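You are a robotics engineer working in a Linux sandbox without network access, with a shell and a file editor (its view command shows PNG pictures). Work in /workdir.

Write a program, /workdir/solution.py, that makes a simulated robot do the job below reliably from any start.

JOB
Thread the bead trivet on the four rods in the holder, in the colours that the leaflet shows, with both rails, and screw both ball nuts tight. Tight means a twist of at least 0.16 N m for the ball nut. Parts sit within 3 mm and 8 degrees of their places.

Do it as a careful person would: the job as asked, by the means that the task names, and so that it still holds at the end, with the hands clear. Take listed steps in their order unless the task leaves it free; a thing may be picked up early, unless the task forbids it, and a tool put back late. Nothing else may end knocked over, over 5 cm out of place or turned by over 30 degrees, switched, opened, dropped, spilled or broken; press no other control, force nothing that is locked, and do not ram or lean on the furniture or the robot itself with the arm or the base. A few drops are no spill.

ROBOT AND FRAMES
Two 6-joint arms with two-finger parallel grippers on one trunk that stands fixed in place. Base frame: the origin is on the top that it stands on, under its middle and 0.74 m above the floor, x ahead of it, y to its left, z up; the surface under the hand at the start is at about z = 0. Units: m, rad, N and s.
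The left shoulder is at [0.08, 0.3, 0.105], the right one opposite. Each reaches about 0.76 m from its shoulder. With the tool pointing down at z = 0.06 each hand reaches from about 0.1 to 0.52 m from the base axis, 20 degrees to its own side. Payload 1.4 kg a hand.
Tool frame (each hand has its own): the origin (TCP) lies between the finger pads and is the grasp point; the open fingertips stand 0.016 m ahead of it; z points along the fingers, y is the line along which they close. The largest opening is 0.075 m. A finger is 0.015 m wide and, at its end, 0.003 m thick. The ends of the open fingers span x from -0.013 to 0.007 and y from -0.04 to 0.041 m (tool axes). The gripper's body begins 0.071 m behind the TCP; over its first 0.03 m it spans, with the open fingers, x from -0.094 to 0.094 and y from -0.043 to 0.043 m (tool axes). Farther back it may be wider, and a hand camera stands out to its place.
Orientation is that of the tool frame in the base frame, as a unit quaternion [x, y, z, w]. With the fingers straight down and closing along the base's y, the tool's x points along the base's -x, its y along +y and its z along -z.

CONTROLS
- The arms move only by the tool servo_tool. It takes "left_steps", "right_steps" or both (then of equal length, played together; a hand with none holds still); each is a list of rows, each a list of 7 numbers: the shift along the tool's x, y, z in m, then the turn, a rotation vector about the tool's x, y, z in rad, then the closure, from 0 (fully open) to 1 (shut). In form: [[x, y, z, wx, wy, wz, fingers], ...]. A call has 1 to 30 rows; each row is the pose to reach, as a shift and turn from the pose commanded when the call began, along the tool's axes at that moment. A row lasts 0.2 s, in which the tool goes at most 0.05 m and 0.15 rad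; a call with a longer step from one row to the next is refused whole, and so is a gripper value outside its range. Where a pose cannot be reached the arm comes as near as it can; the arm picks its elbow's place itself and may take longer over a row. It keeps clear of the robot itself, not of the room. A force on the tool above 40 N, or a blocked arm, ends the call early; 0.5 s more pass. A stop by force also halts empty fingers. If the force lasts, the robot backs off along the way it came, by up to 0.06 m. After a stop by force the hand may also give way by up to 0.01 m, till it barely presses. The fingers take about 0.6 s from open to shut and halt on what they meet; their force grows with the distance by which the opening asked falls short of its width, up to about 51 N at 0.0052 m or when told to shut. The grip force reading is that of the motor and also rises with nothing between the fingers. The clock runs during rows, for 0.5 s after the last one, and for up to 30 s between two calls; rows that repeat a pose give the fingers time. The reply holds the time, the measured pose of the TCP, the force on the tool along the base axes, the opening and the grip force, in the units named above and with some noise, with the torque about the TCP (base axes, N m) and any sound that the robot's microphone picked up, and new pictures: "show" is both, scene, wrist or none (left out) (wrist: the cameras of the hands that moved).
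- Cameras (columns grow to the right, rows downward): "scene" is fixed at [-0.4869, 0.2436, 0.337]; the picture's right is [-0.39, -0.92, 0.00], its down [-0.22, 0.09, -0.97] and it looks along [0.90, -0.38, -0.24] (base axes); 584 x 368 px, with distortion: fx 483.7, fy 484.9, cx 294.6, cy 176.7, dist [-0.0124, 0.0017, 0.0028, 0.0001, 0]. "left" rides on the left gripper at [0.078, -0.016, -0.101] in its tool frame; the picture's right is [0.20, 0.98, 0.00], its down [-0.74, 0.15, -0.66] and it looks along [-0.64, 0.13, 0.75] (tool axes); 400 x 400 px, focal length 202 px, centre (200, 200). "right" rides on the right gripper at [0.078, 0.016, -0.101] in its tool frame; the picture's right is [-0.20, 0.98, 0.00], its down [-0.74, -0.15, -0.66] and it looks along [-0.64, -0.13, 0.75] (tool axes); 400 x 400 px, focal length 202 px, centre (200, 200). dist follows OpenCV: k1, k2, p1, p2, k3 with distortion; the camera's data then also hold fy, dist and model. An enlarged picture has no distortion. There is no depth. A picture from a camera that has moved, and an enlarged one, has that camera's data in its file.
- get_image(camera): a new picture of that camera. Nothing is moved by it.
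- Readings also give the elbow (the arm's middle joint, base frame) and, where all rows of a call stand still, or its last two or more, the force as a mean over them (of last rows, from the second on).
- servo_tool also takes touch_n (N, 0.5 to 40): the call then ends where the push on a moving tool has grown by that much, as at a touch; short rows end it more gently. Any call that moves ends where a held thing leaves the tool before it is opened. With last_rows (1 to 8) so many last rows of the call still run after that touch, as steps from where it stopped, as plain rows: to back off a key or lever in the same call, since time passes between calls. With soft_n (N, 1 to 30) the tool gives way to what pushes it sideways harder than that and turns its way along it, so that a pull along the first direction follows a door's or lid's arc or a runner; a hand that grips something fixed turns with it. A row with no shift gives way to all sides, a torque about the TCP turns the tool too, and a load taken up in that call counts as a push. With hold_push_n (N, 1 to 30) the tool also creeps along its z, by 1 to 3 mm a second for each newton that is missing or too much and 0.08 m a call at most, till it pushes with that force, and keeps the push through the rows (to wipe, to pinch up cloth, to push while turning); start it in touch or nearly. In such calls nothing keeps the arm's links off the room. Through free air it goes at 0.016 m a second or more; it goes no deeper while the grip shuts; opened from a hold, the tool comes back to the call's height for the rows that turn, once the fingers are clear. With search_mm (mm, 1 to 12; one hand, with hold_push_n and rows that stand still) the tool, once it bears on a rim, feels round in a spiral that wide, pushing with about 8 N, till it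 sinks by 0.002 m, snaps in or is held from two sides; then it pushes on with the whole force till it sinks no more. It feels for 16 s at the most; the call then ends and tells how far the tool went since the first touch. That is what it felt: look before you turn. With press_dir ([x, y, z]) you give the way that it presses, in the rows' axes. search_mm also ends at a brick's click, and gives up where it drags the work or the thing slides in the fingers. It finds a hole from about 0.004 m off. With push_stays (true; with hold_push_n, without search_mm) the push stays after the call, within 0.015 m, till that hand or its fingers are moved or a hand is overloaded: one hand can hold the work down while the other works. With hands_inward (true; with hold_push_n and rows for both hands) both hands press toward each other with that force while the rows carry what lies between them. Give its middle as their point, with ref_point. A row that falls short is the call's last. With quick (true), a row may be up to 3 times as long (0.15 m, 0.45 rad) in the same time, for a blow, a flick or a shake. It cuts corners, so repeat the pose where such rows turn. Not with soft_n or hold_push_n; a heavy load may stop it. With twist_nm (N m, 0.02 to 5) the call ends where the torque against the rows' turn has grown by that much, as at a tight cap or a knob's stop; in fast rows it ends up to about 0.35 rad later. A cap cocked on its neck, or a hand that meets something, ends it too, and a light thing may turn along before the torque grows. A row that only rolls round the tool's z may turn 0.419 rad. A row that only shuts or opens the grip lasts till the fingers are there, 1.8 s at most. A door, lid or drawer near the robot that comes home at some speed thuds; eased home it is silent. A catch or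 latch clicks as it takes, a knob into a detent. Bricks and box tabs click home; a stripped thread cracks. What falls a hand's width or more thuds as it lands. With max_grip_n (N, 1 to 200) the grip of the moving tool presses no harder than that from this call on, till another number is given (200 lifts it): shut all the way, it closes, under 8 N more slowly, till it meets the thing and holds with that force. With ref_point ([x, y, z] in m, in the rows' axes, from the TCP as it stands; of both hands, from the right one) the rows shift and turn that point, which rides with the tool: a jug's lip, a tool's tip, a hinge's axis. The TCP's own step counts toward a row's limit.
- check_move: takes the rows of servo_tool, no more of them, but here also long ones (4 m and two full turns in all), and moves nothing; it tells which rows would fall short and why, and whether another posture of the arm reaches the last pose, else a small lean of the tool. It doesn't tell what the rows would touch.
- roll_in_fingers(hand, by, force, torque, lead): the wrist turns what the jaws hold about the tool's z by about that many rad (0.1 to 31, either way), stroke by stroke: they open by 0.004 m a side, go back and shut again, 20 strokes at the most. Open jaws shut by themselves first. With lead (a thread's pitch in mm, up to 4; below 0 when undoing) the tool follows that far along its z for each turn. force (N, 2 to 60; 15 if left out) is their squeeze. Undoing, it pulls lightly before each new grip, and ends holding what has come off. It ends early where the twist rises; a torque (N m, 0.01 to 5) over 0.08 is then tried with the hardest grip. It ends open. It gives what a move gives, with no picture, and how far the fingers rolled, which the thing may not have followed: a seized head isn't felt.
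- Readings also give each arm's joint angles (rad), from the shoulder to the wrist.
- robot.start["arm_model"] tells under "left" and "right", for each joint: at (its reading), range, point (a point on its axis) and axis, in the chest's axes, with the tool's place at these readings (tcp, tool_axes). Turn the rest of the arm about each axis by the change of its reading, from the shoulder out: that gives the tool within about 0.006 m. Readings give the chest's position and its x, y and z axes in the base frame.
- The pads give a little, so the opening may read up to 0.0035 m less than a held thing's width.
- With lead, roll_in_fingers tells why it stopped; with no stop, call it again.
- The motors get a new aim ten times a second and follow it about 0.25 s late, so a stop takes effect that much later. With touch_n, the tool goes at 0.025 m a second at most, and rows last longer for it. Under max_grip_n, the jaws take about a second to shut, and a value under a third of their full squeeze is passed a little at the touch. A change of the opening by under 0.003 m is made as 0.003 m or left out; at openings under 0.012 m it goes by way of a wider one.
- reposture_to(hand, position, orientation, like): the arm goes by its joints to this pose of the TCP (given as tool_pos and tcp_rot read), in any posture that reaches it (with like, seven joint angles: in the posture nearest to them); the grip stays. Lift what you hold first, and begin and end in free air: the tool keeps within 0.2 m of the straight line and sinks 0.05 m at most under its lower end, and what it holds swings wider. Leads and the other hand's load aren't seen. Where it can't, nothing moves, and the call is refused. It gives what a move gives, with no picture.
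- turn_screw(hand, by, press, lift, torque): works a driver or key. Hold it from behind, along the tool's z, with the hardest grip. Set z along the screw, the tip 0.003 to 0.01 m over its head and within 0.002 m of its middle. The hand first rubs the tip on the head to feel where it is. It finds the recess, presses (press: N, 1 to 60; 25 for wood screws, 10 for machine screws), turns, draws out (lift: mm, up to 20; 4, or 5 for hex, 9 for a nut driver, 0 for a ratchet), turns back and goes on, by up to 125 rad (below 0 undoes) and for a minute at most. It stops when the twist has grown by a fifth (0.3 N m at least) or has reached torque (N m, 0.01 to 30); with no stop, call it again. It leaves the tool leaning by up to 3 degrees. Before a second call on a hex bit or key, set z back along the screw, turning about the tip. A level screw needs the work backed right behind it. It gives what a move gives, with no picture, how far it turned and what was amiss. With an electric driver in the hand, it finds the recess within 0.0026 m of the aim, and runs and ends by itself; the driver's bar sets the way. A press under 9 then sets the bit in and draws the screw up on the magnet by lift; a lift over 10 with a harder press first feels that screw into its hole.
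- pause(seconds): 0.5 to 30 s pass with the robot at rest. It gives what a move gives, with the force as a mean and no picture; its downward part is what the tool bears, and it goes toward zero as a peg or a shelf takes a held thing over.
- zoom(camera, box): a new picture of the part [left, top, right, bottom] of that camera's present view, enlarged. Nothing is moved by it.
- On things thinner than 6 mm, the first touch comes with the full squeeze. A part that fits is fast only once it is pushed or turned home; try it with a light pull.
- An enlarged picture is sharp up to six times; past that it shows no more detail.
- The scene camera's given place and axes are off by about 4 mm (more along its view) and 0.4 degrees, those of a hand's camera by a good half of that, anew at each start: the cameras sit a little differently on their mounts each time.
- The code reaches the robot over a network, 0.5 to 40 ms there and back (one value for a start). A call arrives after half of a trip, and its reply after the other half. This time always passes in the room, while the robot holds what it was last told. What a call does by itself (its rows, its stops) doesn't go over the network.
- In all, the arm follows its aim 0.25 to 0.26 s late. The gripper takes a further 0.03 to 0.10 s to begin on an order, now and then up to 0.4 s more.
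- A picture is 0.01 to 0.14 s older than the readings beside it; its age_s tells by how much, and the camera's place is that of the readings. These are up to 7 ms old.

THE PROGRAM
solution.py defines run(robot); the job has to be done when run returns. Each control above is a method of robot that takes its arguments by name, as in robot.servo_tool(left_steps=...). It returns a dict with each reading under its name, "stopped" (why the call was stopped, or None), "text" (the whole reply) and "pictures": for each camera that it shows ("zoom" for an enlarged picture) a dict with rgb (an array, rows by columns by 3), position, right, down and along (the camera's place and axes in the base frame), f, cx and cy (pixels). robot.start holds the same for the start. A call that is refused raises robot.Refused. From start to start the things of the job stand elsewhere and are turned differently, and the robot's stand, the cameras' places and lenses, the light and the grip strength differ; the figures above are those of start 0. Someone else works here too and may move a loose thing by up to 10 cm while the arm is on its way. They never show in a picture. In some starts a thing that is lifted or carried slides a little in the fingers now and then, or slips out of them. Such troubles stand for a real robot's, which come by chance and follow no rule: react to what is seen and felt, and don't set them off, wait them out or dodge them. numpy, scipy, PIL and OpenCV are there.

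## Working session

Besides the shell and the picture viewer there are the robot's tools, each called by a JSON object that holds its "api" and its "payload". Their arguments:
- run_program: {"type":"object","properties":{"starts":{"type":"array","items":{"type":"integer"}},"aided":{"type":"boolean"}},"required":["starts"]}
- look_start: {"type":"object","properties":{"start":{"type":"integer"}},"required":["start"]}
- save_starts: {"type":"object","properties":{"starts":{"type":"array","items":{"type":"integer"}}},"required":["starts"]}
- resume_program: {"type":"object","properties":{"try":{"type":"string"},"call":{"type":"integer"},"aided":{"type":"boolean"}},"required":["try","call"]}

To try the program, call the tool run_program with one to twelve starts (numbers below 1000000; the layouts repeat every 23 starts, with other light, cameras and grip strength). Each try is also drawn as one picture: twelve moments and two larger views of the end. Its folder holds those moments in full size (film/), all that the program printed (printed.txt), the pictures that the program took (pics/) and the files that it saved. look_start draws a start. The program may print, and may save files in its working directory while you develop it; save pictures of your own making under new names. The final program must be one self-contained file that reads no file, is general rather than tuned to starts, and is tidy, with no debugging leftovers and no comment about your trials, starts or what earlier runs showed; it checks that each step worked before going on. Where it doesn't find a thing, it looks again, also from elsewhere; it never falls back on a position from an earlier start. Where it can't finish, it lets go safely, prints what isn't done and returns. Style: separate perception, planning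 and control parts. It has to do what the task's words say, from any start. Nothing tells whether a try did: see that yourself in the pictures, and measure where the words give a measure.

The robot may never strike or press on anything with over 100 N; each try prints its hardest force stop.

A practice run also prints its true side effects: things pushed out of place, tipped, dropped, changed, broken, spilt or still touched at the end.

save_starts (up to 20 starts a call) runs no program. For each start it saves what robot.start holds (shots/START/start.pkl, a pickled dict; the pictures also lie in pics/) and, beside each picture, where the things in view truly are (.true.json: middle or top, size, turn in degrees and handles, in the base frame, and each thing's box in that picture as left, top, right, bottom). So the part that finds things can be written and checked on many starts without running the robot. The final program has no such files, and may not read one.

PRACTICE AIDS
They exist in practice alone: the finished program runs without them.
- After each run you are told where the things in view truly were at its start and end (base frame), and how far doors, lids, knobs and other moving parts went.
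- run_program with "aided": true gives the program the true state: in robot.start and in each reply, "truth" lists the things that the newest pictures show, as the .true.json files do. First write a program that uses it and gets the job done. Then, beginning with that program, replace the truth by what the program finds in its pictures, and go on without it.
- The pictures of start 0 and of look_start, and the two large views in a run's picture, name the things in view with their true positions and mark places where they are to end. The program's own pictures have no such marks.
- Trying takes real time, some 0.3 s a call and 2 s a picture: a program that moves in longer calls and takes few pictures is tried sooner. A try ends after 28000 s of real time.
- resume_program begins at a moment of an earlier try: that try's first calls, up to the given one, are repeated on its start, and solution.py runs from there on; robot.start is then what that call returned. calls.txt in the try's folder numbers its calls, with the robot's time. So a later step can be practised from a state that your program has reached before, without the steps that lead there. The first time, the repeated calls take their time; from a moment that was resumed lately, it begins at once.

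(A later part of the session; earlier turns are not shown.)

```bash
cd /workdir; cat src/00_head.py src/10_geometry.py src/15_shapes.py src/17_scene.py src/20_view.py
```

```text
"""Threads a bead trivet on the four rods of its holder and screws both ball nuts tight."""

from dataclasses import dataclass, field
from functools import cached_property, lru_cache, partial

import cv2
import numpy as np
from scipy import ndimage
from scipy.optimize import least_squares
from scipy.sparse.csgraph import dijkstra
from scipy.spatial import ConvexHull, cKDTree
from scipy.spatial.distance import cdist
from scipy.spatial.transform import Rotation


# ======================================================================================
# Geometry and kinematics
# ======================================================================================

UP = np.array([0.0, 0.0, 1.0])


def unit(v):
    v = np.asarray(v, float)
    return v / np.maximum(np.linalg.norm(v, axis=-1, keepdims=True), 1e-12)


def rot(vector):
    return Rotation.from_rotvec(vector).as_matrix()


def rotvec(matrix):
    return Rotation.from_matrix(matrix).as_rotvec()


def about(axis, angle):
    """Rotation matrices about base axis 0, 1 or 2, for one angle or an array of them."""
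    angle = np.asarray(angle, float)
    out = np.zeros(angle.shape + (3, 3))
    i, j = (axis + 1) % 3, (axis + 2) % 3
    out[..., axis, axis] = 1.0
    out[..., i, i] = out[..., j, j] = np.cos(angle)
    out[..., j, i] = np.sin(angle)
    out[..., i, j] = -np.sin(angle)
    return out


def frame(rotation=None, origin=(0.0, 0.0, 0.0)):
    """Homogeneous transforms from rotations and origins (either may be an array of them)."""
    rotation = np.eye(3) if rotation is None else np.asarray(rotation)
    origin = np.asarray(origin, float)
    out = np.zeros(np.broadcast_shapes(rotation.shape[:-2], origin.shape[:-1]) + (4, 4))
    out[..., :3, :3] = rotation
    out[..., :3, 3] = origin
    out[..., 3, 3] = 1.0
    return out


def level_frame(x, y, yaw, z=0.0):
    return frame(about(2, yaw), np.stack(np.broadcast_arrays(x, y, z), -1))


def inverse(pose):
    back = np.swapaxes(pose[..., :3, :3], -1, -2)
    return frame(back, -np.einsum("...ij,...j->...i", back, pose[..., :3, 3]))


def carry(pose, points):
    """Points given in a frame, expressed in that frame's parent."""
    points = np.asarray(points, float)
    if pose.ndim == 2:
        return points @ pose[:3, :3].T + pose[:3, 3]
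    return points @ np.swapaxes(pose[..., :3, :3], -1, -2) + pose[..., None, :3, 3]


def shifted(pose, offset):
    return frame(pose[..., :3, :3], pose[..., :3, 3] + offset)


def nudged(pose, twist):
    """The pose turned and shifted a little along its own axes."""
    return pose @ frame(rot(twist[:3]), twist[3:])


def gap_between(pose, goal, point=(0.0, 0.0, 0.0)):
    """The shift of a point and the turn, both in the parent's axes, that lead from a pose to a goal."""
    return np.r_[carry(goal, point) - carry(pose, point), rotvec(goal[:3, :3] @ pose[:3, :3].T)]


def heading(vector):
    return np.arctan2(vector[..., 1], vector[..., 0])


def wrap(angle, period=2 * np.pi):
    return (angle + period / 2) % period - period / 2


def angle_between(a, b):
    return np.arccos(np.clip(np.sum(unit(a) * unit(b), -1), -1.0, 1.0))


def hand_axes(yaw, tilt, lean=0.0):
    """Tool axes for fingers that point down, tilted toward the heading yaw and leaned sideways."""
    return about(2, yaw) @ about(1, -np.asarray(tilt)) @ about(0, lean) @ np.diag([-1.0, 1.0, -1.0])


class Chain:
    """Closed-form kinematics of one arm: a yaw joint, three pitch joints, a swing and a roll."""

    JOINTS = [0, 1, 3, 4, 5, 6]
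    SQUARE = np.array([0.0, 0.0, np.pi / 2, np.pi / 2, np.pi / 2, 0.0])

    def __init__(self, model, chest):
        turns = self.SQUARE - np.array(model["at"])[self.JOINTS]
        moved, points, axes = np.eye(4), [], []
        for joint, turn in zip(self.JOINTS, turns):
            point, axis = np.array(model["point"][joint]) + chest, unit(model["axis"][joint])
            points.append(carry(moved, point))
            axes.append(moved[:3, :3] @ axis)
            moved = moved @ frame(rot(axis * turn), point - rot(axis * turn) @ point)
        flat = np.array([1.0, 0.0, 1.0])
        wrist = np.array([points[5][0], points[0][1], points[4][2]])
        self.limits = np.array(model["range"])[self.JOINTS]
        self.signs = np.sign([axes[0][2], axes[1][1], axes[2][1], axes[3][1], axes[4][0], axes[5][2]])
        self.foot = points[0] * [1.0, 1.0, 0.0]
        self.links = [(b - a) * flat for a, b in zip([self.foot] + points[1:4], points[1:4] + [wrist])]
        self.tool = frame(hand_axes(0.0, 0.0), (carry(moved, np.array(model["tcp"]) + chest) - wrist) * flat)

    def skeleton(self, q):
        """Shoulder, elbow, forearm end and wrist, and the pose of the tool."""
        a = (np.asarray(q) - self.SQUARE) * self.signs
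        axes = about(2, a[..., 0])
        points = [self.foot + axes @ self.links[0]]
        for k in (1, 2, 3):
            axes = axes @ about(1, a[..., k])
            points.append(points[-1] + axes @ self.links[k])
        axes = axes @ about(0, a[..., 4]) @ about(2, a[..., 5])
        return np.stack(points, -2), frame(axes, points[-1]) @ self.tool

    def forward(self, q):
        return self.skeleton(q)[1]

    def solve(self, pose):
        """Joint angles for tool poses, elbow up; NaN where the arm is too short."""
        wrist = pose @ inverse(self.tool)
        reach = wrist[..., :3, 3] - self.foot
        yaw = heading(reach)
        axes = about(2, -yaw) @ wrist[..., :3, :3]
        pitch = np.arctan2(axes[..., 0, 2], axes[..., 2, 2])
        swing = -np.arcsin(np.clip(axes[..., 1, 2], -1.0, 1.0))
        roll = np.arctan2(axes[..., 1, 0], axes[..., 1, 1])
        shoulder, upper, fore, drop = (link[0] + 1j * link[2] for link in self.links)
        span = np.hypot(reach[..., 0], reach[..., 1]) + 1j * reach[..., 2]
        span = span - shoulder - drop * np.exp(-1j * pitch)
        cosine = (abs(span) ** 2 + abs(upper) ** 2 - abs(fore) ** 2) / (2 * abs(span) * abs(upper))
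        spread = np.where(np.abs(cosine) < 1, np.arccos(np.clip(cosine, -1.0, 1.0)), np.nan)
        first = np.angle(upper) - np.angle(span) - spread
        with np.errstate(invalid="ignore"):
            second = wrap(np.angle(fore) - np.angle(span - upper * np.exp(-1j * first)) - first)
        a = np.stack([yaw, first, second, pitch - first - second, swing, roll], -1)
        return self.SQUARE + a * self.signs

    def slack(self, q):
        """Distance of the tightest joint from its limit; negative where the pose is out of reach."""
        room = np.minimum(q - self.limits[:, 0], self.limits[:, 1] - q)
        return np.nan_to_num(room.min(-1), nan=-1.0)

    def jacobian(self, q, point=(0.0, 0.0, 0.0)):
        """Shift of a point of the tool (rows 0-2) and turn of the tool (rows 3-5) per joint."""
        step = 1e-5
        here, there = self.forward(q), self.forward(q + step * np.eye(6))
        shift = carry(there, [point])[:, 0] - carry(here, point)
        return np.hstack([shift, rotvec(there[:, :3, :3] @ here[:3, :3].T)]).T / step

    def fuse(self, q, pose):
        """The joint angles that agree best with both the joints' and the tool's readings."""
        error = gap_between(self.forward(q), pose)
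        weights = np.repeat([8.0, 1.0], 3)
        design = np.vstack([self.jacobian(q) * weights[:, None], np.eye(6)])
        return q + np.linalg.lstsq(design, np.r_[error * weights, np.zeros(6)], rcond=None)[0]


# ======================================================================================
# Shapes of the parts and of the gripper
# ======================================================================================

COLOURS = ("pink", "purple", "teal", "cream")
BEAD_RADIUS, BEAD_HEIGHT = 0.0125, 0.022
NUT_RADIUS, NUT_DEPTH = 0.013, 0.010
RAIL = np.array([0.1178, 0.018, 0.014])
TRAY_HEIGHT = 0.004
PLATE = np.array([0.1893, 0.0695, 0.0094])
PLATE_FOOT, SCREW, SCREW_RADIUS = 0.002, np.array([0.0838, 0.0, 0.0119]), 0.004
SOCKET = np.array([0.143, 0.043, 0.024])
ROD_RADIUS, TIP_RADIUS, RAIL_HOLE, PITCH = 0.003, 0.0019, 0.0036, 0.02655
ROD_TIPS = np.c_[(np.arange(4) - 1.5) * PITCH, np.zeros(4), [0.1476, 0.1381, 0.1381, 0.1476]]
SHEET, SHEET_SLOPE, SHEET_STAND = (0.420, 0.297), np.radians(60), 0.2
FULL_OPENING, FINGERTIP = 0.075, np.array([0.0061, 0.0017, 0.0149])


def corners(low, high):
    return np.array(np.meshgrid(*zip(low, high), indexing="ij")).reshape(3, -1).T


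def ring(count):
    angles = np.arange(count) * 2 * np.pi / count
    return np.stack([np.cos(angles), np.sin(angles)], -1)


def finger(sign, opening):
    """Corners of one finger in the tool frame."""
    sections = [(0.016, -0.007, 0.003), (-0.013, -0.024, 0.007), (-0.060, -0.064, 0.025)]
    return np.array([[x, sign * (opening / 2 + y), z]
                     for z, back, thickness in sections for x in (back, 0.007) for y in (0.0, thickness)])


def gripper_pieces(opening):
    """Convex pieces of the gripper in the tool frame: both fingers and the palm."""
    half = max(0.043, opening / 2 + 0.027)
    return [finger(-1, opening), finger(1, opening),
            corners([-0.094, -half, -0.095], [0.007, half, -0.061])]


def on_sheet(across, up):
    """Points of the leaflet's sheet, measured from its lower left corner, in the leaflet's frame."""
    across, up = np.broadcast_arrays(across, up)
    return np.stack([across - SHEET[0] / 2, up * np.cos(SHEET_SLOPE), up * np.sin(SHEET_SLOPE)], -1)


def leaflet_corners():
    sheet = on_sheet([0, SHEET[0], 0, SHEET[0]], [0, 0, SHEET[1], SHEET[1]])
    return np.vstack([sheet, sheet[:2] + [0, SHEET_STAND, 0]])


def box_corners(size, floor=0.0):
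    return corners([-size[0] / 2, -size[1] / 2, floor], [size[0] / 2, size[1] / 2, floor + size[2]])


# ---------------------------------------------------------------- what stands on the table

@dataclass(eq=False)
class Part:
    """A bead, nut or rail; its frame lies in the middle of its underside."""
    kind: str
    pose: np.ndarray

    @property
    def place(self):
        return self.pose[:3, 3]

    @property
    def middle(self):
        return carry(self.pose, middle_of(self.kind))


def middle_of(kind):
    return np.array([0, 0, {"rail": RAIL[2] / 2, "nut": NUT_DEPTH}.get(kind, BEAD_HEIGHT / 2)])


def height_of(kind):
    return {"rail": RAIL[2], "nut": NUT_DEPTH + NUT_RADIUS}.get(kind, BEAD_HEIGHT)


def width_of(kind):
    return {"rail": RAIL[1], "nut": 2 * NUT_RADIUS}.get(kind, 2 * BEAD_RADIUS)


@dataclass
class Scene:
    holder: np.ndarray
    leaflet: np.ndarray
    loose: list
    bare: np.ndarray = None
    threaded: list = field(default_factory=list)

    def tops(self):
        """Height of the stack on each rod."""
        return np.array([SOCKET[2] + sum(height_of(kind) for kind, rods in self.threaded if rod in rods)
                         for rod in range(4)])

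    def stack(self):
        """The threaded parts in the holder's frame."""
        tops, parts = np.full(4, SOCKET[2]), []
        for kind, rods in self.threaded:
            parts.append(Part(kind, frame(None, [ROD_TIPS[rods, 0].mean(), 0, tops[rods].max()])))
            tops[rods] += height_of(kind)
        return parts


# ======================================================================================
# Perception
# ======================================================================================

class Calibration:
    """Where an arm's tool and camera truly are, given what its joints read.

    The values are an offset for each joint, a twist of the tool and a shift of the arm's foot."""

    SPREAD = np.r_[0.02, 0.015, 0.02, np.full(3, 0.05), np.full(3, 0.006), np.full(3, 0.001), 0.008, 0.005, 0.003]

    def __init__(self, chain, mount):
        self.chain, self.nominal_mount, self.mount = chain, mount, mount
        self.values = np.zeros(len(self.SPREAD))

    def tool(self, q, values=None):
        v = self.values if values is None else values
        return shifted(nudged(self.chain.forward(q + v[:6]), v[6:12]), v[12:])

    def camera(self, q, values=None):
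        return self.tool(q, values) @ self.mount

    def joints(self, pose):
        """The joint readings at which the tool truly has this pose."""
        v = self.values
        return self.chain.solve(shifted(pose, -v[12:]) @ inverse(nudged(np.eye(4), v[6:12]))) - v[:6]


def camera_pose(picture):
    axes = np.column_stack([picture["right"], picture["down"], picture["along"]])
    return frame(Rotation.from_matrix(axes).as_matrix(), picture["position"])


def tint(rgb):
    """Two numbers that tell a colour whatever its shade: red over green and blue over green."""
    return np.log((rgb[..., [0, 2]] + 0.04) / (rgb[..., 1:2] + 0.04))


class View:
    """One picture of a hand camera, with the pose from which it was taken."""

    def __init__(self, picture, calibration, opening):
        self.calibration = calibration
        self.focal, self.middle = picture["f"], np.array([picture["cx"], picture["cy"]])
        self.joints = calibration.chain.solve(camera_pose(picture) @ inverse(calibration.nominal_mount))
        self.pose, self.opening = calibration.camera(self.joints), opening
        self.rgb = picture["rgb"].astype(np.float32) / 255
        self.lab = cv2.cvtColor(self.rgb, cv2.COLOR_RGB2Lab) * np.float32([0.5, 1, 1])
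        self.size = np.array(self.rgb.shape[1::-1])
        self.clear = np.ones(self.rgb.shape[:2], np.uint8)
        for piece in gripper_pieces(opening):
            self.cover(self.clear, carry(inverse(calibration.mount), piece), 0.012)

    @cached_property
    def surfaces(self):
        """How much each pixel looks like wood, like the table and like paper."""
        red, blue = np.moveaxis(tint(cv2.GaussianBlur(self.rgb, (0, 0), 0.7)), -1, 0)
        wood = np.clip((red - 0.3 * blue - 0.13) / 0.1, 0, 1) * (blue < 0.08)
        green = np.clip((-0.5 * (red + blue) - 0.03) / 0.04, 0, 1) * np.clip((0.1 - red) / 0.06, 0, 1)
        paper = (1 - wood) * (1 - green) * np.clip((self.rgb[..., 1] - 0.25) / 0.15, 0, 1)
        return np.dstack([wood, green * (1 - wood), paper]).astype(np.float32)

    def hide(self, points):
        """Takes what a convex body of the base frame covers out of the usable picture."""
        self.cover(self.clear, carry(inverse(self.pose), points))

    def cover(self, mask, points, margin=0.0):
        """Blanks the outline of a convex body, given in the camera's frame, in a mask."""
        points = points[points[:, 2] > 0.005]
        if len(points) > 2:
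            hull = cv2.convexHull(np.round(self.pixels(points) - 0.5).astype(np.int32))
            cv2.fillConvexPoly(mask, hull, 0)
            if margin:
                cv2.polylines(mask, [hull], True, 0, int(2 * margin * self.focal) + 1)

    def rays(self, pixels):
        flat = (np.asarray(pixels) - self.middle) / self.focal
        return unit(np.concatenate([flat, np.ones(flat.shape[:-1] + (1,))], -1))

    def pixels(self, points):
        """Where points of the camera's frame appear."""
        return points[..., :2] / np.maximum(points[..., 2:], 1e-4) * self.focal + self.middle

    def project(self, points):
        """Where points of the base frame appear."""
        return self.pixels(carry(inverse(self.pose), points))

    def ground(self, rays, height):
        """Where rays meet a level plane, and how far away."""
        rays = rays @ self.pose[:3, :3].T
        distance = (height - self.pose[2, 3]) / np.minimum(rays[..., 2], -1e-3)
        return self.pose[:3, 3] + rays * distance[..., None], distance

    def sample(self, image, pixels, border=cv2.BORDER_REPLICATE):
        flat = (pixels.reshape(-1, 2) - 0.5).astype(np.float32)
        padded = np.resize(flat, (len(flat) // 1024 + 1, 1024, 2))
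        values = cv2.remap(image, padded, None, cv2.INTER_LINEAR, borderMode=border)
        return values.reshape((-1,) + image.shape[2:])[:len(flat)].reshape(pixels.shape[:-1] + image.shape[2:])

    def shows(self, pixels):
        return self.sample(self.clear, pixels, cv2.BORDER_CONSTANT) > 0

    def grid(self, step):
        return np.stack(np.meshgrid(*(np.arange(step / 2, n, step) for n in self.size)), -1)


def crest(profiles, middle, reach):
    """Offset from the middle and height of each profile's highest point within reach of it."""
    window = profiles[:, middle - reach:middle + reach + 1]
    peak = np.clip(window.argmax(1), 1, 2 * reach - 1)
    before, top, after = (window[np.arange(len(window)), peak + k] for k in (-1, 0, 1))
    fine = np.clip((after - before) / np.maximum(2 * (2 * top - before - after), 1e-9), -1, 1)
    return peak - reach + fine, top
```

```bash
cd /workdir; cat src/50_arm.py src/60_job.py
```

```text
# ======================================================================================
# Control
# ======================================================================================

class Setback(Exception):
    """A step did not work out."""


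SHOULDER = np.eye(6)[1]


class Arm:
    """Moves one arm by its joints, making up for their friction, and takes its pictures."""

    FRICTION = np.array([[0.005, 0.019, 0.012, 0.012, 0.010, 0.009], [0.005, 0.019, 0.019, 0.012, 0.010, 0.009]])

    def __init__(self, robot, side):
        self.robot, self.side = robot, side
        self.chain = Chain(robot.start["arm_model"][side], np.array(robot.start["chest position"]))
        self.read(robot.start)
        picture = robot.start["pictures"][side]
        self.calibration = Calibration(self.chain, inverse(self.chain.forward(self.joints)) @ camera_pose(picture))
        self.focal, self.centre = picture["f"], np.array([picture["cx"], picture["cy"]])
        self.size = np.array(picture["rgb"].shape[1::-1])
        self.friction, self.settling = self.FRICTION.copy(), self.FRICTION[0] * 1.2
        self.closure, self.command, self.load = 0.0, self.joints, None
        self.rest()

    @property
    def tool(self):
        return self.calibration.tool(self.joints)

    def read(self, reply):
        value = {name[len(self.side) + 1:]: v for name, v in reply.items() if name.startswith(self.side + "_")}
        self.joints = self.chain.fuse(np.array(value["joint angles"])[Chain.JOINTS],
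                                      frame(Rotation.from_quat(value["tcp_rot"]).as_matrix(), value["tool_pos"]))
        self.opening, self.squeeze = value["width"], value["grip_force"]
        self.force, self.torque = np.array(value["force"]), np.array(value["wrist_torque"])

    def within_limits(self, q):
        return np.clip(q, self.chain.limits[:, 0] + 0.01, self.chain.limits[:, 1] - 0.01)

    def step_to(self, command):
        """Commands a posture close by, which the joints then take with the least tremor."""
        self.command = self.within_limits(command)
        pose = self.chain.forward(self.command)
        self.read(self.robot.reposture_to(hand=self.side, position=pose[:3, 3].tolist(),
                                          orientation=Rotation.from_matrix(pose[:3, :3]).as_quat().tolist(),
                                          like=np.insert(self.command, 2, 0.0).tolist()))

    def rest(self):
        """Makes the present posture the commanded one, so that no joint creeps on."""
        self.step_to(self.joints)

    def play(self, commands, **options):
        """Sends joint commands as rows of 0.2 s each."""
        rows, last = [], self.command
        for command in self.within_limits(commands):
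            step = gap_between(self.chain.forward(last), self.chain.forward(command))
            count = int(max(np.linalg.norm(step[:3]) / 0.044, np.linalg.norm(step[3:]) / 0.135)) + 1
            rows += list(np.linspace(last, command, count + 1)[1:])
            last = command
        for first in range(0, len(rows), 30):
            part = np.array(rows[first:first + 30])
            steps = inverse(self.chain.forward(self.command)) @ self.chain.forward(part)
            steps = np.c_[steps[:, :3, 3], rotvec(steps[:, :3, :3]), np.full(len(part), self.closure)]
            reply = self.robot.servo_tool(**{self.side + "_steps": steps.tolist()}, **options)
            self.command = part[-1]
            self.read(reply)
            if reply["stopped"]:
                self.rest()
                raise Setback(f"the {self.side} arm was stopped: {reply['stopped']}")

    def lead(self, change, least):
        """How far a command has to run ahead of each joint to move it that way."""
        return np.where(change > least, self.friction[0], np.where(change < -least, -self.friction[1], 0.0))

    def learn(self, change, rate=0.5):
        """Takes the friction of joints that have just slid from how far they trail their command."""
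        for way, sign in enumerate((1, -1)):
            trail = np.clip(sign * (self.command - self.joints), -0.003, 2.2 * self.FRICTION[way])
            self.friction[way] += (sign * change > 0.012) * rate * (trail - self.friction[way])

    def follow(self, postures, pace=0.035):
        """Goes straight from posture to posture, at most `pace` metres a row, easing into each."""
        commands, last = [], self.joints
        for goal in postures:
            step, change = gap_between(self.chain.forward(last), self.chain.forward(goal)), goal - last
            length = max(np.linalg.norm(step[:3]), 0.3 * np.linalg.norm(step[3:]),
                         0.25 * np.abs(change * JOINT_WEIGHTS).max())
            count = int(length / pace) + 1
            shares = np.arange(1, count + 1) / count
            if length > 0.06:
                shares = np.r_[0.3 / count, shares[:-1], 1 - 0.3 / count, 1.0]
            commands += list(last + shares[:, None] * change + self.lead(change, 0.004))
            last = goal
        self.play(commands + commands[-1:] * 2)
        self.learn(change, 0.3)

    def glide(self, goal, pace=0.012):
        """Moves the tool along a straight line."""
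        start, gap = self.tool, gap_between(self.tool, goal)
        count = int(max(np.linalg.norm(gap[:3]), 0.15 * np.linalg.norm(gap[3:])) / pace) + 1
        shares = np.arange(1, count + 1)[:, None] / count
        poses = frame(rot(shares * gap[3:]) @ start[:3, :3], start[:3, 3] + shares * gap[:3])
        postures = self.calibration.joints(poses)
        postures = postures[self.chain.slack(postures) > -0.05]
        if not len(postures):
            raise Setback(f"the {self.side} arm cannot reach that far")
        commands = postures + self.lead(np.diff(np.vstack([self.joints, postures]), axis=0), 0.003 / count)
        self.play(list(commands) + [commands[-1]] * 2)

    def come_to(self, goal, rate=0.6):
        """Comes down to a posture from the same side of every joint, so that play and friction repeat."""
        back = goal - [0.012, 0.016, 0.016, 0.02, 0.016, 0.016] - self.friction[1]
        if np.abs(goal - self.joints).max() > 0.06:
            self.play([back] * 2)
        else:
            self.step_to(back)
        self.step_to(goal + self.settling)
        self.play([self.command, self.command, goal])
        self.settling = np.clip(self.settling + rate * (goal - self.joints), -0.02, 0.05)

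    def posture_for(self, tool):
        q = self.calibration.joints(tool)
        if self.chain.slack(q) < 0:
            raise Setback(f"the {self.side} arm cannot reach that pose")
        return q

    def swung(self, q, point, height):
        """The posture in which the shoulder alone has brought a point of the tool to a height."""
        for _ in range(2):
            rise = height - carry(self.calibration.tool(q), point)[2]
            q = q + SHOULDER * rise / self.chain.jacobian(q, point)[2, 1]
        return q

    def miss(self, goal, point):
        """By how much a point of the tool would miss its place in the goal if the shoulder swung it there."""
        there = self.swung(self.joints, point, carry(goal, point)[2])
        return gap_between(self.calibration.tool(there), goal, point)

    def aim(self, goal, point, gap, accept, tries=6):
        """Hovers so that a swing of the shoulder would bring the tool to the goal."""
        hover = self.swung(self.posture_for(goal), point, carry(goal, point)[2] + gap)
        for attempt in range(tries):
            self.come_to(hover, max(0.7 / (1 + attempt), 0.3))
            if accept(self.miss(goal, point)):
                break

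    def dip(self, point, height, pace=0.003):
        """Lowers or lifts a point of the tool with the shoulder alone: the other joints stay stuck."""
        start = self.joints
        change = self.swung(start, point, height) - start
        count = int(abs(height - carry(self.tool, point)[2]) / pace) + 1
        commands = start + np.arange(1, count + 1)[:, None] / count * change + self.lead(change, 0.001)
        self.play(list(commands) + [commands[-1]] * 2)

    def sink(self, point, height):
        """Dips until the point is down, or something bears it."""
        self.dip(point, height)
        for _ in range(2):
            if carry(self.tool, point)[2] < height + 0.003 or self.force[2] > 3.0:
                break
            more = self.swung(self.joints, point, height) - self.joints
            self.play(self.command + np.array([0.3, 0.6, 0.9, 0.9, 0.9])[:, None] * more)

    def open_to(self, opening, at_once=True):
        self.closure = float(np.clip(1 - opening / FULL_OPENING, 0, 1))
        for _ in range(3 * at_once):
            self.play([self.joints] * 2)
            if self.opening > opening - 0.003:
                break

    def shut(self, force):
        self.closure = 1.0
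        for _ in range(4):
            self.play([self.joints] * 4, max_grip_n=force)
            if self.squeeze > 0.7 * force or self.opening < 0.005:
                break

    def look(self):
        return View(self.robot.get_image(camera=self.side)["pictures"][self.side], self.calibration, self.opening)

    def zoom(self, middle, half):
        """An enlarged picture round a pixel of the plain one."""
        half = int(np.clip(half, self.size.min() / 12, self.size.min() / 2))
        middle = np.clip(middle, half, self.size - half).round().astype(int)
        reply = self.robot.zoom(camera=self.side, box=np.r_[middle - half, middle + half].tolist())
        return View(reply["pictures"]["zoom"], self.calibration, self.opening)

    def zoom_on(self, points, margin):
        """An enlarged picture that shows these points of the base frame, with a margin round them."""
        local = carry(inverse(self.calibration.camera(self.joints)), np.reshape(points, (-1, 3)))
        depth = np.maximum(local[:, 2:], 0.02)
        pixels, margins = local[:, :2] / depth * self.focal + self.centre, margin / depth * self.focal
        low, high = np.clip([(pixels - margins).min(0), (pixels + margins).max(0)], 0, self.size)
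        return self.zoom((low + high) / 2, (high - low).max() / 2)


# ======================================================================================
# The job
# ======================================================================================

SURVEY = [(0.17, 10, -25, 0.16, 3), (0.17, 25, 25, 0.16, 3), (0.17, 40, 75, 0.16, 3),
          (0.2, 65, 65, 0.25, 25), (0.2, 25, 25, 0.25, 25), (0.2, -15, -15, 0.25, 25)]
PARKED = (0.17, 0, 0, 0.19, 15)
GRIP_FORCE = 25


def lookout(arm, radius, bearing, facing, height, tilt):
    """A posture by the tool's place from the arm's foot; bearing and facing are degrees toward the middle."""
    bearing, facing = np.radians([bearing, facing]) * -np.sign(arm.chain.foot[1])
    place = arm.chain.foot + [radius * np.cos(bearing), radius * np.sin(bearing), height]
    return arm.chain.solve(frame(hand_axes(facing, np.radians(tilt)), place))


def note(*words):
    pass


class Job:
    def __init__(self, robot):
        self.arms = [Arm(robot, side) for side in ("left", "right")]
        self.scene, self.sighted = None, {}

    # ------------------------------------------------------------ getting about

    def other(self, arm):
        return self.arms[1 - self.arms.index(arm)]

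    def space(self, arm, without=()):
        other = self.other(arm)
        return Space(self.scene, arm.calibration, other.calibration, lookout(other, *PARKED), without)

    def park(self, arm):
        if np.abs(arm.joints - lookout(arm, *PARKED)).max() > 0.1:
            self.route(arm, lookout(arm, *PARKED))

    def travel(self, arm, goal):
        self.park(self.other(arm))
        self.route(arm, goal)

    def route(self, arm, goal):
        opening = max(arm.opening, FULL_OPENING * (1 - arm.closure))
        load = arm.load and moved(arm.load.pose, part_spheres(arm.load.kind))
        way = find_route(self.space(arm), arm.joints, goal, opening, load)
        if way is None:
            raise Setback(f"no clear way for the {arm.side} arm")
        arm.follow(way)

    # ------------------------------------------------------------ looking round

    def survey(self):
        views = []
        for arm in self.arms:
            arm.follow([lookout(arm, *PARKED)])
        for arm in self.arms:
            plain = []
            for spot in SURVEY:
                arm.follow([lookout(arm, *spot)])
                plain.append(arm.look())
                if spot[-1] > 20:
                    views += [arm.zoom([x, 110], 100) for x in (100, 300)]
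            arm.follow([lookout(arm, *PARKED)])
            arm.calibration.mount = find_mount(plain)
            views += plain
        balls = [ball for view in views for ball in find_balls(view)]
        note("misfit", calibrate([arm.calibration for arm in self.arms], balls))
        for view in views:
            view.pose = view.calibration.camera(view.joints)
        self.scene = Scene(find_standing(HOLDER_PATTERN, views)[0][1], find_standing(LEAFLET_PATTERN, views)[0][1], [])
        self.take_stock(views, balls)

    def search(self):
        views = []
        for arm in self.arms:
            for spot in SURVEY[1:]:
                self.travel(arm, lookout(arm, *spot))
                views.append(arm.look())
        self.take_stock(views, [ball for view in views for ball in find_balls(view)])

    def take_stock(self, views, balls):
        scene = self.scene
        scene.bare = bare_table(views)
        for view in views:
            view.hide(carry(scene.leaflet, leaflet_corners()))
            view.hide(carry(scene.holder, box_corners([SOCKET[0], SOCKET[1], scene.tops().max()])))
        used = [kind for kind, _ in scene.threaded] + [arm.load.kind for arm in self.arms if arm.load]
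        scene.loose = [Part("rail", pose) for _, pose in find_standing(RAIL_PATTERN, views)[:2 - used.count("rail")]]
        groups = group([b for b in balls if abs(b.excess) < 0.15 and b.view.shows(b.view.pixels(b.ray))], 0.03)
        groups.sort(key=lambda g: -sum(b.support / b.distance ** 2 for b in g))
        for kind in COLOURS + ("nut",):
            scene.loose += [Part(kind, frame(None, g[0].place - middle_of(kind)))
                            for g in groups if g[0].kind == kind][:(2 if kind == "nut" else 4) - used.count(kind)]
        note("stock", [(p.kind, *(p.place[:2] * 1e3).round().astype(int).tolist()) for p in scene.loose])

    def plan(self, kind, rods):
        spaces = {arm: partial(self.space, arm) for arm in self.arms}
        parts = [part for part in self.scene.loose if part.kind == kind]
        onto = ways_onto(spaces, self.scene, kind, rods)
        moves = direct_moves(spaces, parts, rods, onto) or relay_moves(spaces, self.scene, parts, onto)
        if not moves:
            raise Setback(f"no {kind} part is within reach")
        return min(moves, key=lambda move: move.cost)

    # ------------------------------------------------------------ taking and setting down

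    def locate(self, arm, part):
        """Finds a part again from close by, and every ball round it."""
        view = arm.look()
        view.hide(carry(self.scene.leaflet, leaflet_corners()))
        if part.kind == "rail":
            guesses = [part.pose] + [pose for _, pose in RAIL_PATTERN.search(view, 2, 0.4)]
            fits = [fit_part([view], "rail", guess, 0.005, (0.01, 0.01, 0.06)) for guess in guesses]
            fit = max(fits, key=lambda f: f.support)
            note("rail fits", [(round(f.support, 2), f.count) for f in fits])
            if fit.support < 0.6:
                self.scene.loose.remove(part)
                raise Setback("the rail is not where it was")
            part.pose = min(turned("rail", fit.pose), key=lambda pose: -pose[:3, 0] @ part.pose[:3, 0])
            return
        balls = [b for b in find_balls(view) if abs(b.excess) < 0.15 and b.distance < 0.35]
        found = False
        for ball in balls:
            same = [p for p in self.scene.loose if p.kind == ball.kind and np.linalg.norm(p.middle - ball.place) < 0.025]
            if same:
                same[0].pose = shifted(same[0].pose, ball.place - same[0].middle)
                found |= same[0] is part
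            else:
                note("new", ball.kind, ball.place)
                self.scene.loose.append(Part(ball.kind, frame(None, ball.place - middle_of(ball.kind))))
        if not found:
            self.scene.loose.remove(part)
            raise Setback(f"the {part.kind} part is not where it was")

    def close_up(self, arm, kind, pose):
        points = carry(pose, box_corners(RAIL) if kind == "rail" else [middle_of(kind)])
        return arm.zoom_on(points, 0.008 if kind == "rail" else 0.027)

    def measure(self, view, kind, pose, shift, turn):
        fit = fit_part([view], kind, pose, shift, turn)
        note("  part sup %.2f n %d" % (fit.support, fit.count), "moved", gap_between(pose, fit.pose) * 1e3)
        if fit.support < 0.55:
            raise Setback(f"the {kind} part does not show where it should be")
        return fit.pose

    def measure_load(self, arm, shift=0.003, turn=(0.02, 0.04, 0.02)):
        if abs(arm.opening - width_of(arm.load.kind) + 0.001) > 0.004:
            raise Setback(f"the {arm.side} hand has lost its part")
        view = self.close_up(arm, arm.load.kind, arm.tool @ arm.load.pose)
        tool = view.pose @ inverse(arm.calibration.mount)
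        arm.load.pose = inverse(tool) @ self.measure(view, arm.load.kind, tool @ arm.load.pose, shift, turn)
        return view

    def pick(self, arm, part, take):
        arm.open_to(approach_opening(part.kind), at_once=False)
        self.travel(arm, arm.posture_for(withdrawn(take.tool, STANDOFF)))
        to_tool, expected = inverse(part.pose) @ take.tool, part.pose
        self.locate(arm, part)
        gap = gap_between(expected, part.pose)
        if np.linalg.norm(gap[:3]) > 0.018 or np.linalg.norm(gap[3:]) > 0.15:
            raise Setback(f"the {part.kind} part has moved")
        pinch = carry(take.grip.approach, middle_of(part.kind))
        part.pose = self.measure(self.close_up(arm, part.kind, part.pose), part.kind, part.pose, 0.005, (0.01, 0.01, 0.02))
        arm.glide(withdrawn(part.pose @ to_tool, 0.018))
        part.pose = self.measure(self.close_up(arm, part.kind, part.pose), part.kind, part.pose, 0.002, (0.01, 0.01, 0.02))
        goal = part.pose @ to_tool
        arm.aim(goal, pinch, 0.002, lambda miss: np.linalg.norm(miss[:3]) < 0.0012, tries=3)
        note("  at", gap_between(arm.tool, goal, pinch) * 1e3)
        if carry(arm.tool, pinch)[2] > carry(goal, pinch)[2] + 0.001:
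            arm.dip(pinch, carry(goal, pinch)[2])
        note("  down", gap_between(arm.tool, goal, pinch) * 1e3, arm.force)
        arm.shut(GRIP_FORCE)
        hold = take.grip.hold
        if take.grip.central:
            hold = inverse(arm.tool) @ goal @ take.grip.approach
        arm.load = Part(part.kind, hold)
        self.scene.loose.remove(part)
        arm.glide(withdrawn(goal, STANDOFF))
        self.measure_load(arm, turn=(0.04, 0.06, 0.04))
        note("  held", gap_between(take.grip.hold, arm.load.pose, middle_of(part.kind)) * 1e3, arm.opening)

    def set_down(self, arm, put):
        kind = arm.load.kind
        self.travel(arm, arm.posture_for(withdrawn(put.tool, STANDOFF)))
        self.measure_load(arm)
        goal = put.part @ inverse(arm.load.pose)
        arm.glide(shifted(goal, 0.008 * UP))
        arm.glide(shifted(goal, -0.003 * UP), pace=0.003)
        arm.open_to(approach_opening(kind))
        self.scene.loose.append(Part(kind, put.part))
        arm.load = None
        arm.glide(withdrawn(arm.tool, STANDOFF))

    # ------------------------------------------------------------ threading

    def sight_holder(self, arm, doubt):
        """Measures the held part and the holder against each other."""
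        views = [self.measure_load(arm)] if arm.load else []
        views.append(arm.zoom_on(carry(self.scene.holder, np.vstack([box_corners(PLATE), ROD_TIPS])), 0.01))
        for view in views if arm.load else []:
            view.hide(outline(arm.load.kind, arm.tool @ arm.load.pose, view))
        fit = fit_holder(views, self.scene, doubt)
        note("  holder sup %.2f n %d doubt %.2f" % (fit.support, fit.count, fit.doubt(ROD_TIPS.mean(0)) * 1e3),
             "moved", gap_between(self.scene.holder, fit.pose, ROD_TIPS.mean(0)) * 1e3)
        if fit.support < 0.6:
            raise Setback("the holder does not show where it should be")
        self.scene.holder = self.sighted[arm.side] = fit.pose
        return views[-1]

    def line_up(self, arm, rods, put):
        """Hovers with the held part so that a swing of the shoulder will set it on its rods."""
        kind, entry = arm.load.kind, inverse(self.scene.holder) @ put.part
        self.scene.holder = self.sighted.get(arm.side, self.scene.holder)
        reach = ROD_TIPS[-1, 0] if kind == "rail" else 0.0
        gap = 0.007 + 0.4 * (ROD_TIPS[:, 2].max() - mouth_of(rods)[2])

        def goal():
            return self.scene.holder @ entry @ inverse(arm.load.pose)

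        def size(miss):
            return max(np.linalg.norm(miss[:3]) + reach * abs(miss[5]), 0.03 * np.linalg.norm(miss[3:5]))

        above = shifted(goal(), (HOVER + 0.008) * UP)
        if kind == "rail":
            above = above @ frame(None, [0, 0.022 * np.sign(arm.calibration.mount[1, 3]), 0])
        self.travel(arm, arm.posture_for(above))
        arm.come_to(arm.posture_for(shifted(above, -0.008 * UP)), 0.7)
        self.sight_holder(arm, 0.005)
        allowed = 0.0013 if kind in COLOURS else 0.0008
        for _ in range(4):
            arm.aim(goal(), arm.load.place, gap, lambda miss: size(miss) < 0.6 * allowed)
            note("  aimed", arm.miss(goal(), arm.load.place) * 1e3)
            self.sight_holder(arm, 0.001)
            note("  miss", arm.miss(goal(), arm.load.place) * 1e3)
            if size(arm.miss(goal(), arm.load.place)) < allowed:
                break

    def thread(self, arm, rods, put):
        kind = arm.load.kind
        self.line_up(arm, rods, put)
        arm.sink(arm.load.place, carry(self.scene.holder, mouth_of(rods))[2] - sinking(kind))
        self.sight_holder(arm, 0.002)
        offset = carry(inverse(self.scene.holder) @ arm.tool, arm.load.place) - mouth_of(rods)
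        note("  sunk", offset * 1e3, arm.force)
        if np.hypot(*offset[:2]) > 0.005 or offset[2] > 0.005 - sinking(kind):
            raise Setback(f"the {kind} part has not gone onto its rod")
        arm.open_to(release_opening(kind))
        arm.load = None
        arm.glide(withdrawn(arm.tool, 0.03))
        self.scene.threaded.append((kind, rods))
        self.sight_holder(arm, 0.002)

    def recover(self):
        for arm in self.arms:
            if arm.load and abs(arm.opening - width_of(arm.load.kind) + 0.001) > 0.004:
                arm.load = None
            if np.linalg.norm(arm.tool[:2, 3] - self.scene.holder[:2, 3]) < 0.1 and arm.tool[2, 3] < 0.19:
                arm.dip(np.zeros(3), 0.195)

    def place(self, kind, rods):
        for _ in range(8):
            try:
                holding = [arm for arm in self.arms if arm.load]
                if holding:
                    arm = holding[0]
                    grip = Grip(arm.load.pose, arm.load.pose, 0.0, True)
                    put = min(rod_options(self.space(arm), self.scene.holder, kind, rods, [grip]), key=lambda o: o.cost)
                    return self.thread(arm, rods, put)
                move = self.plan(kind, rods)
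                note("==", kind, rods, move.arm.side, move.part.place, move.rods, "%.1f" % move.cost)
                self.pick(move.arm, move.part, move.take)
                if move.rods:
                    return self.thread(move.arm, rods, move.put)
                self.set_down(move.arm, move.put)
            except Setback as setback:
                note("!!", setback)
                if "within reach" in str(setback):
                    self.search()
                self.recover()
        raise Setback(f"the {kind} part could not be placed")
```

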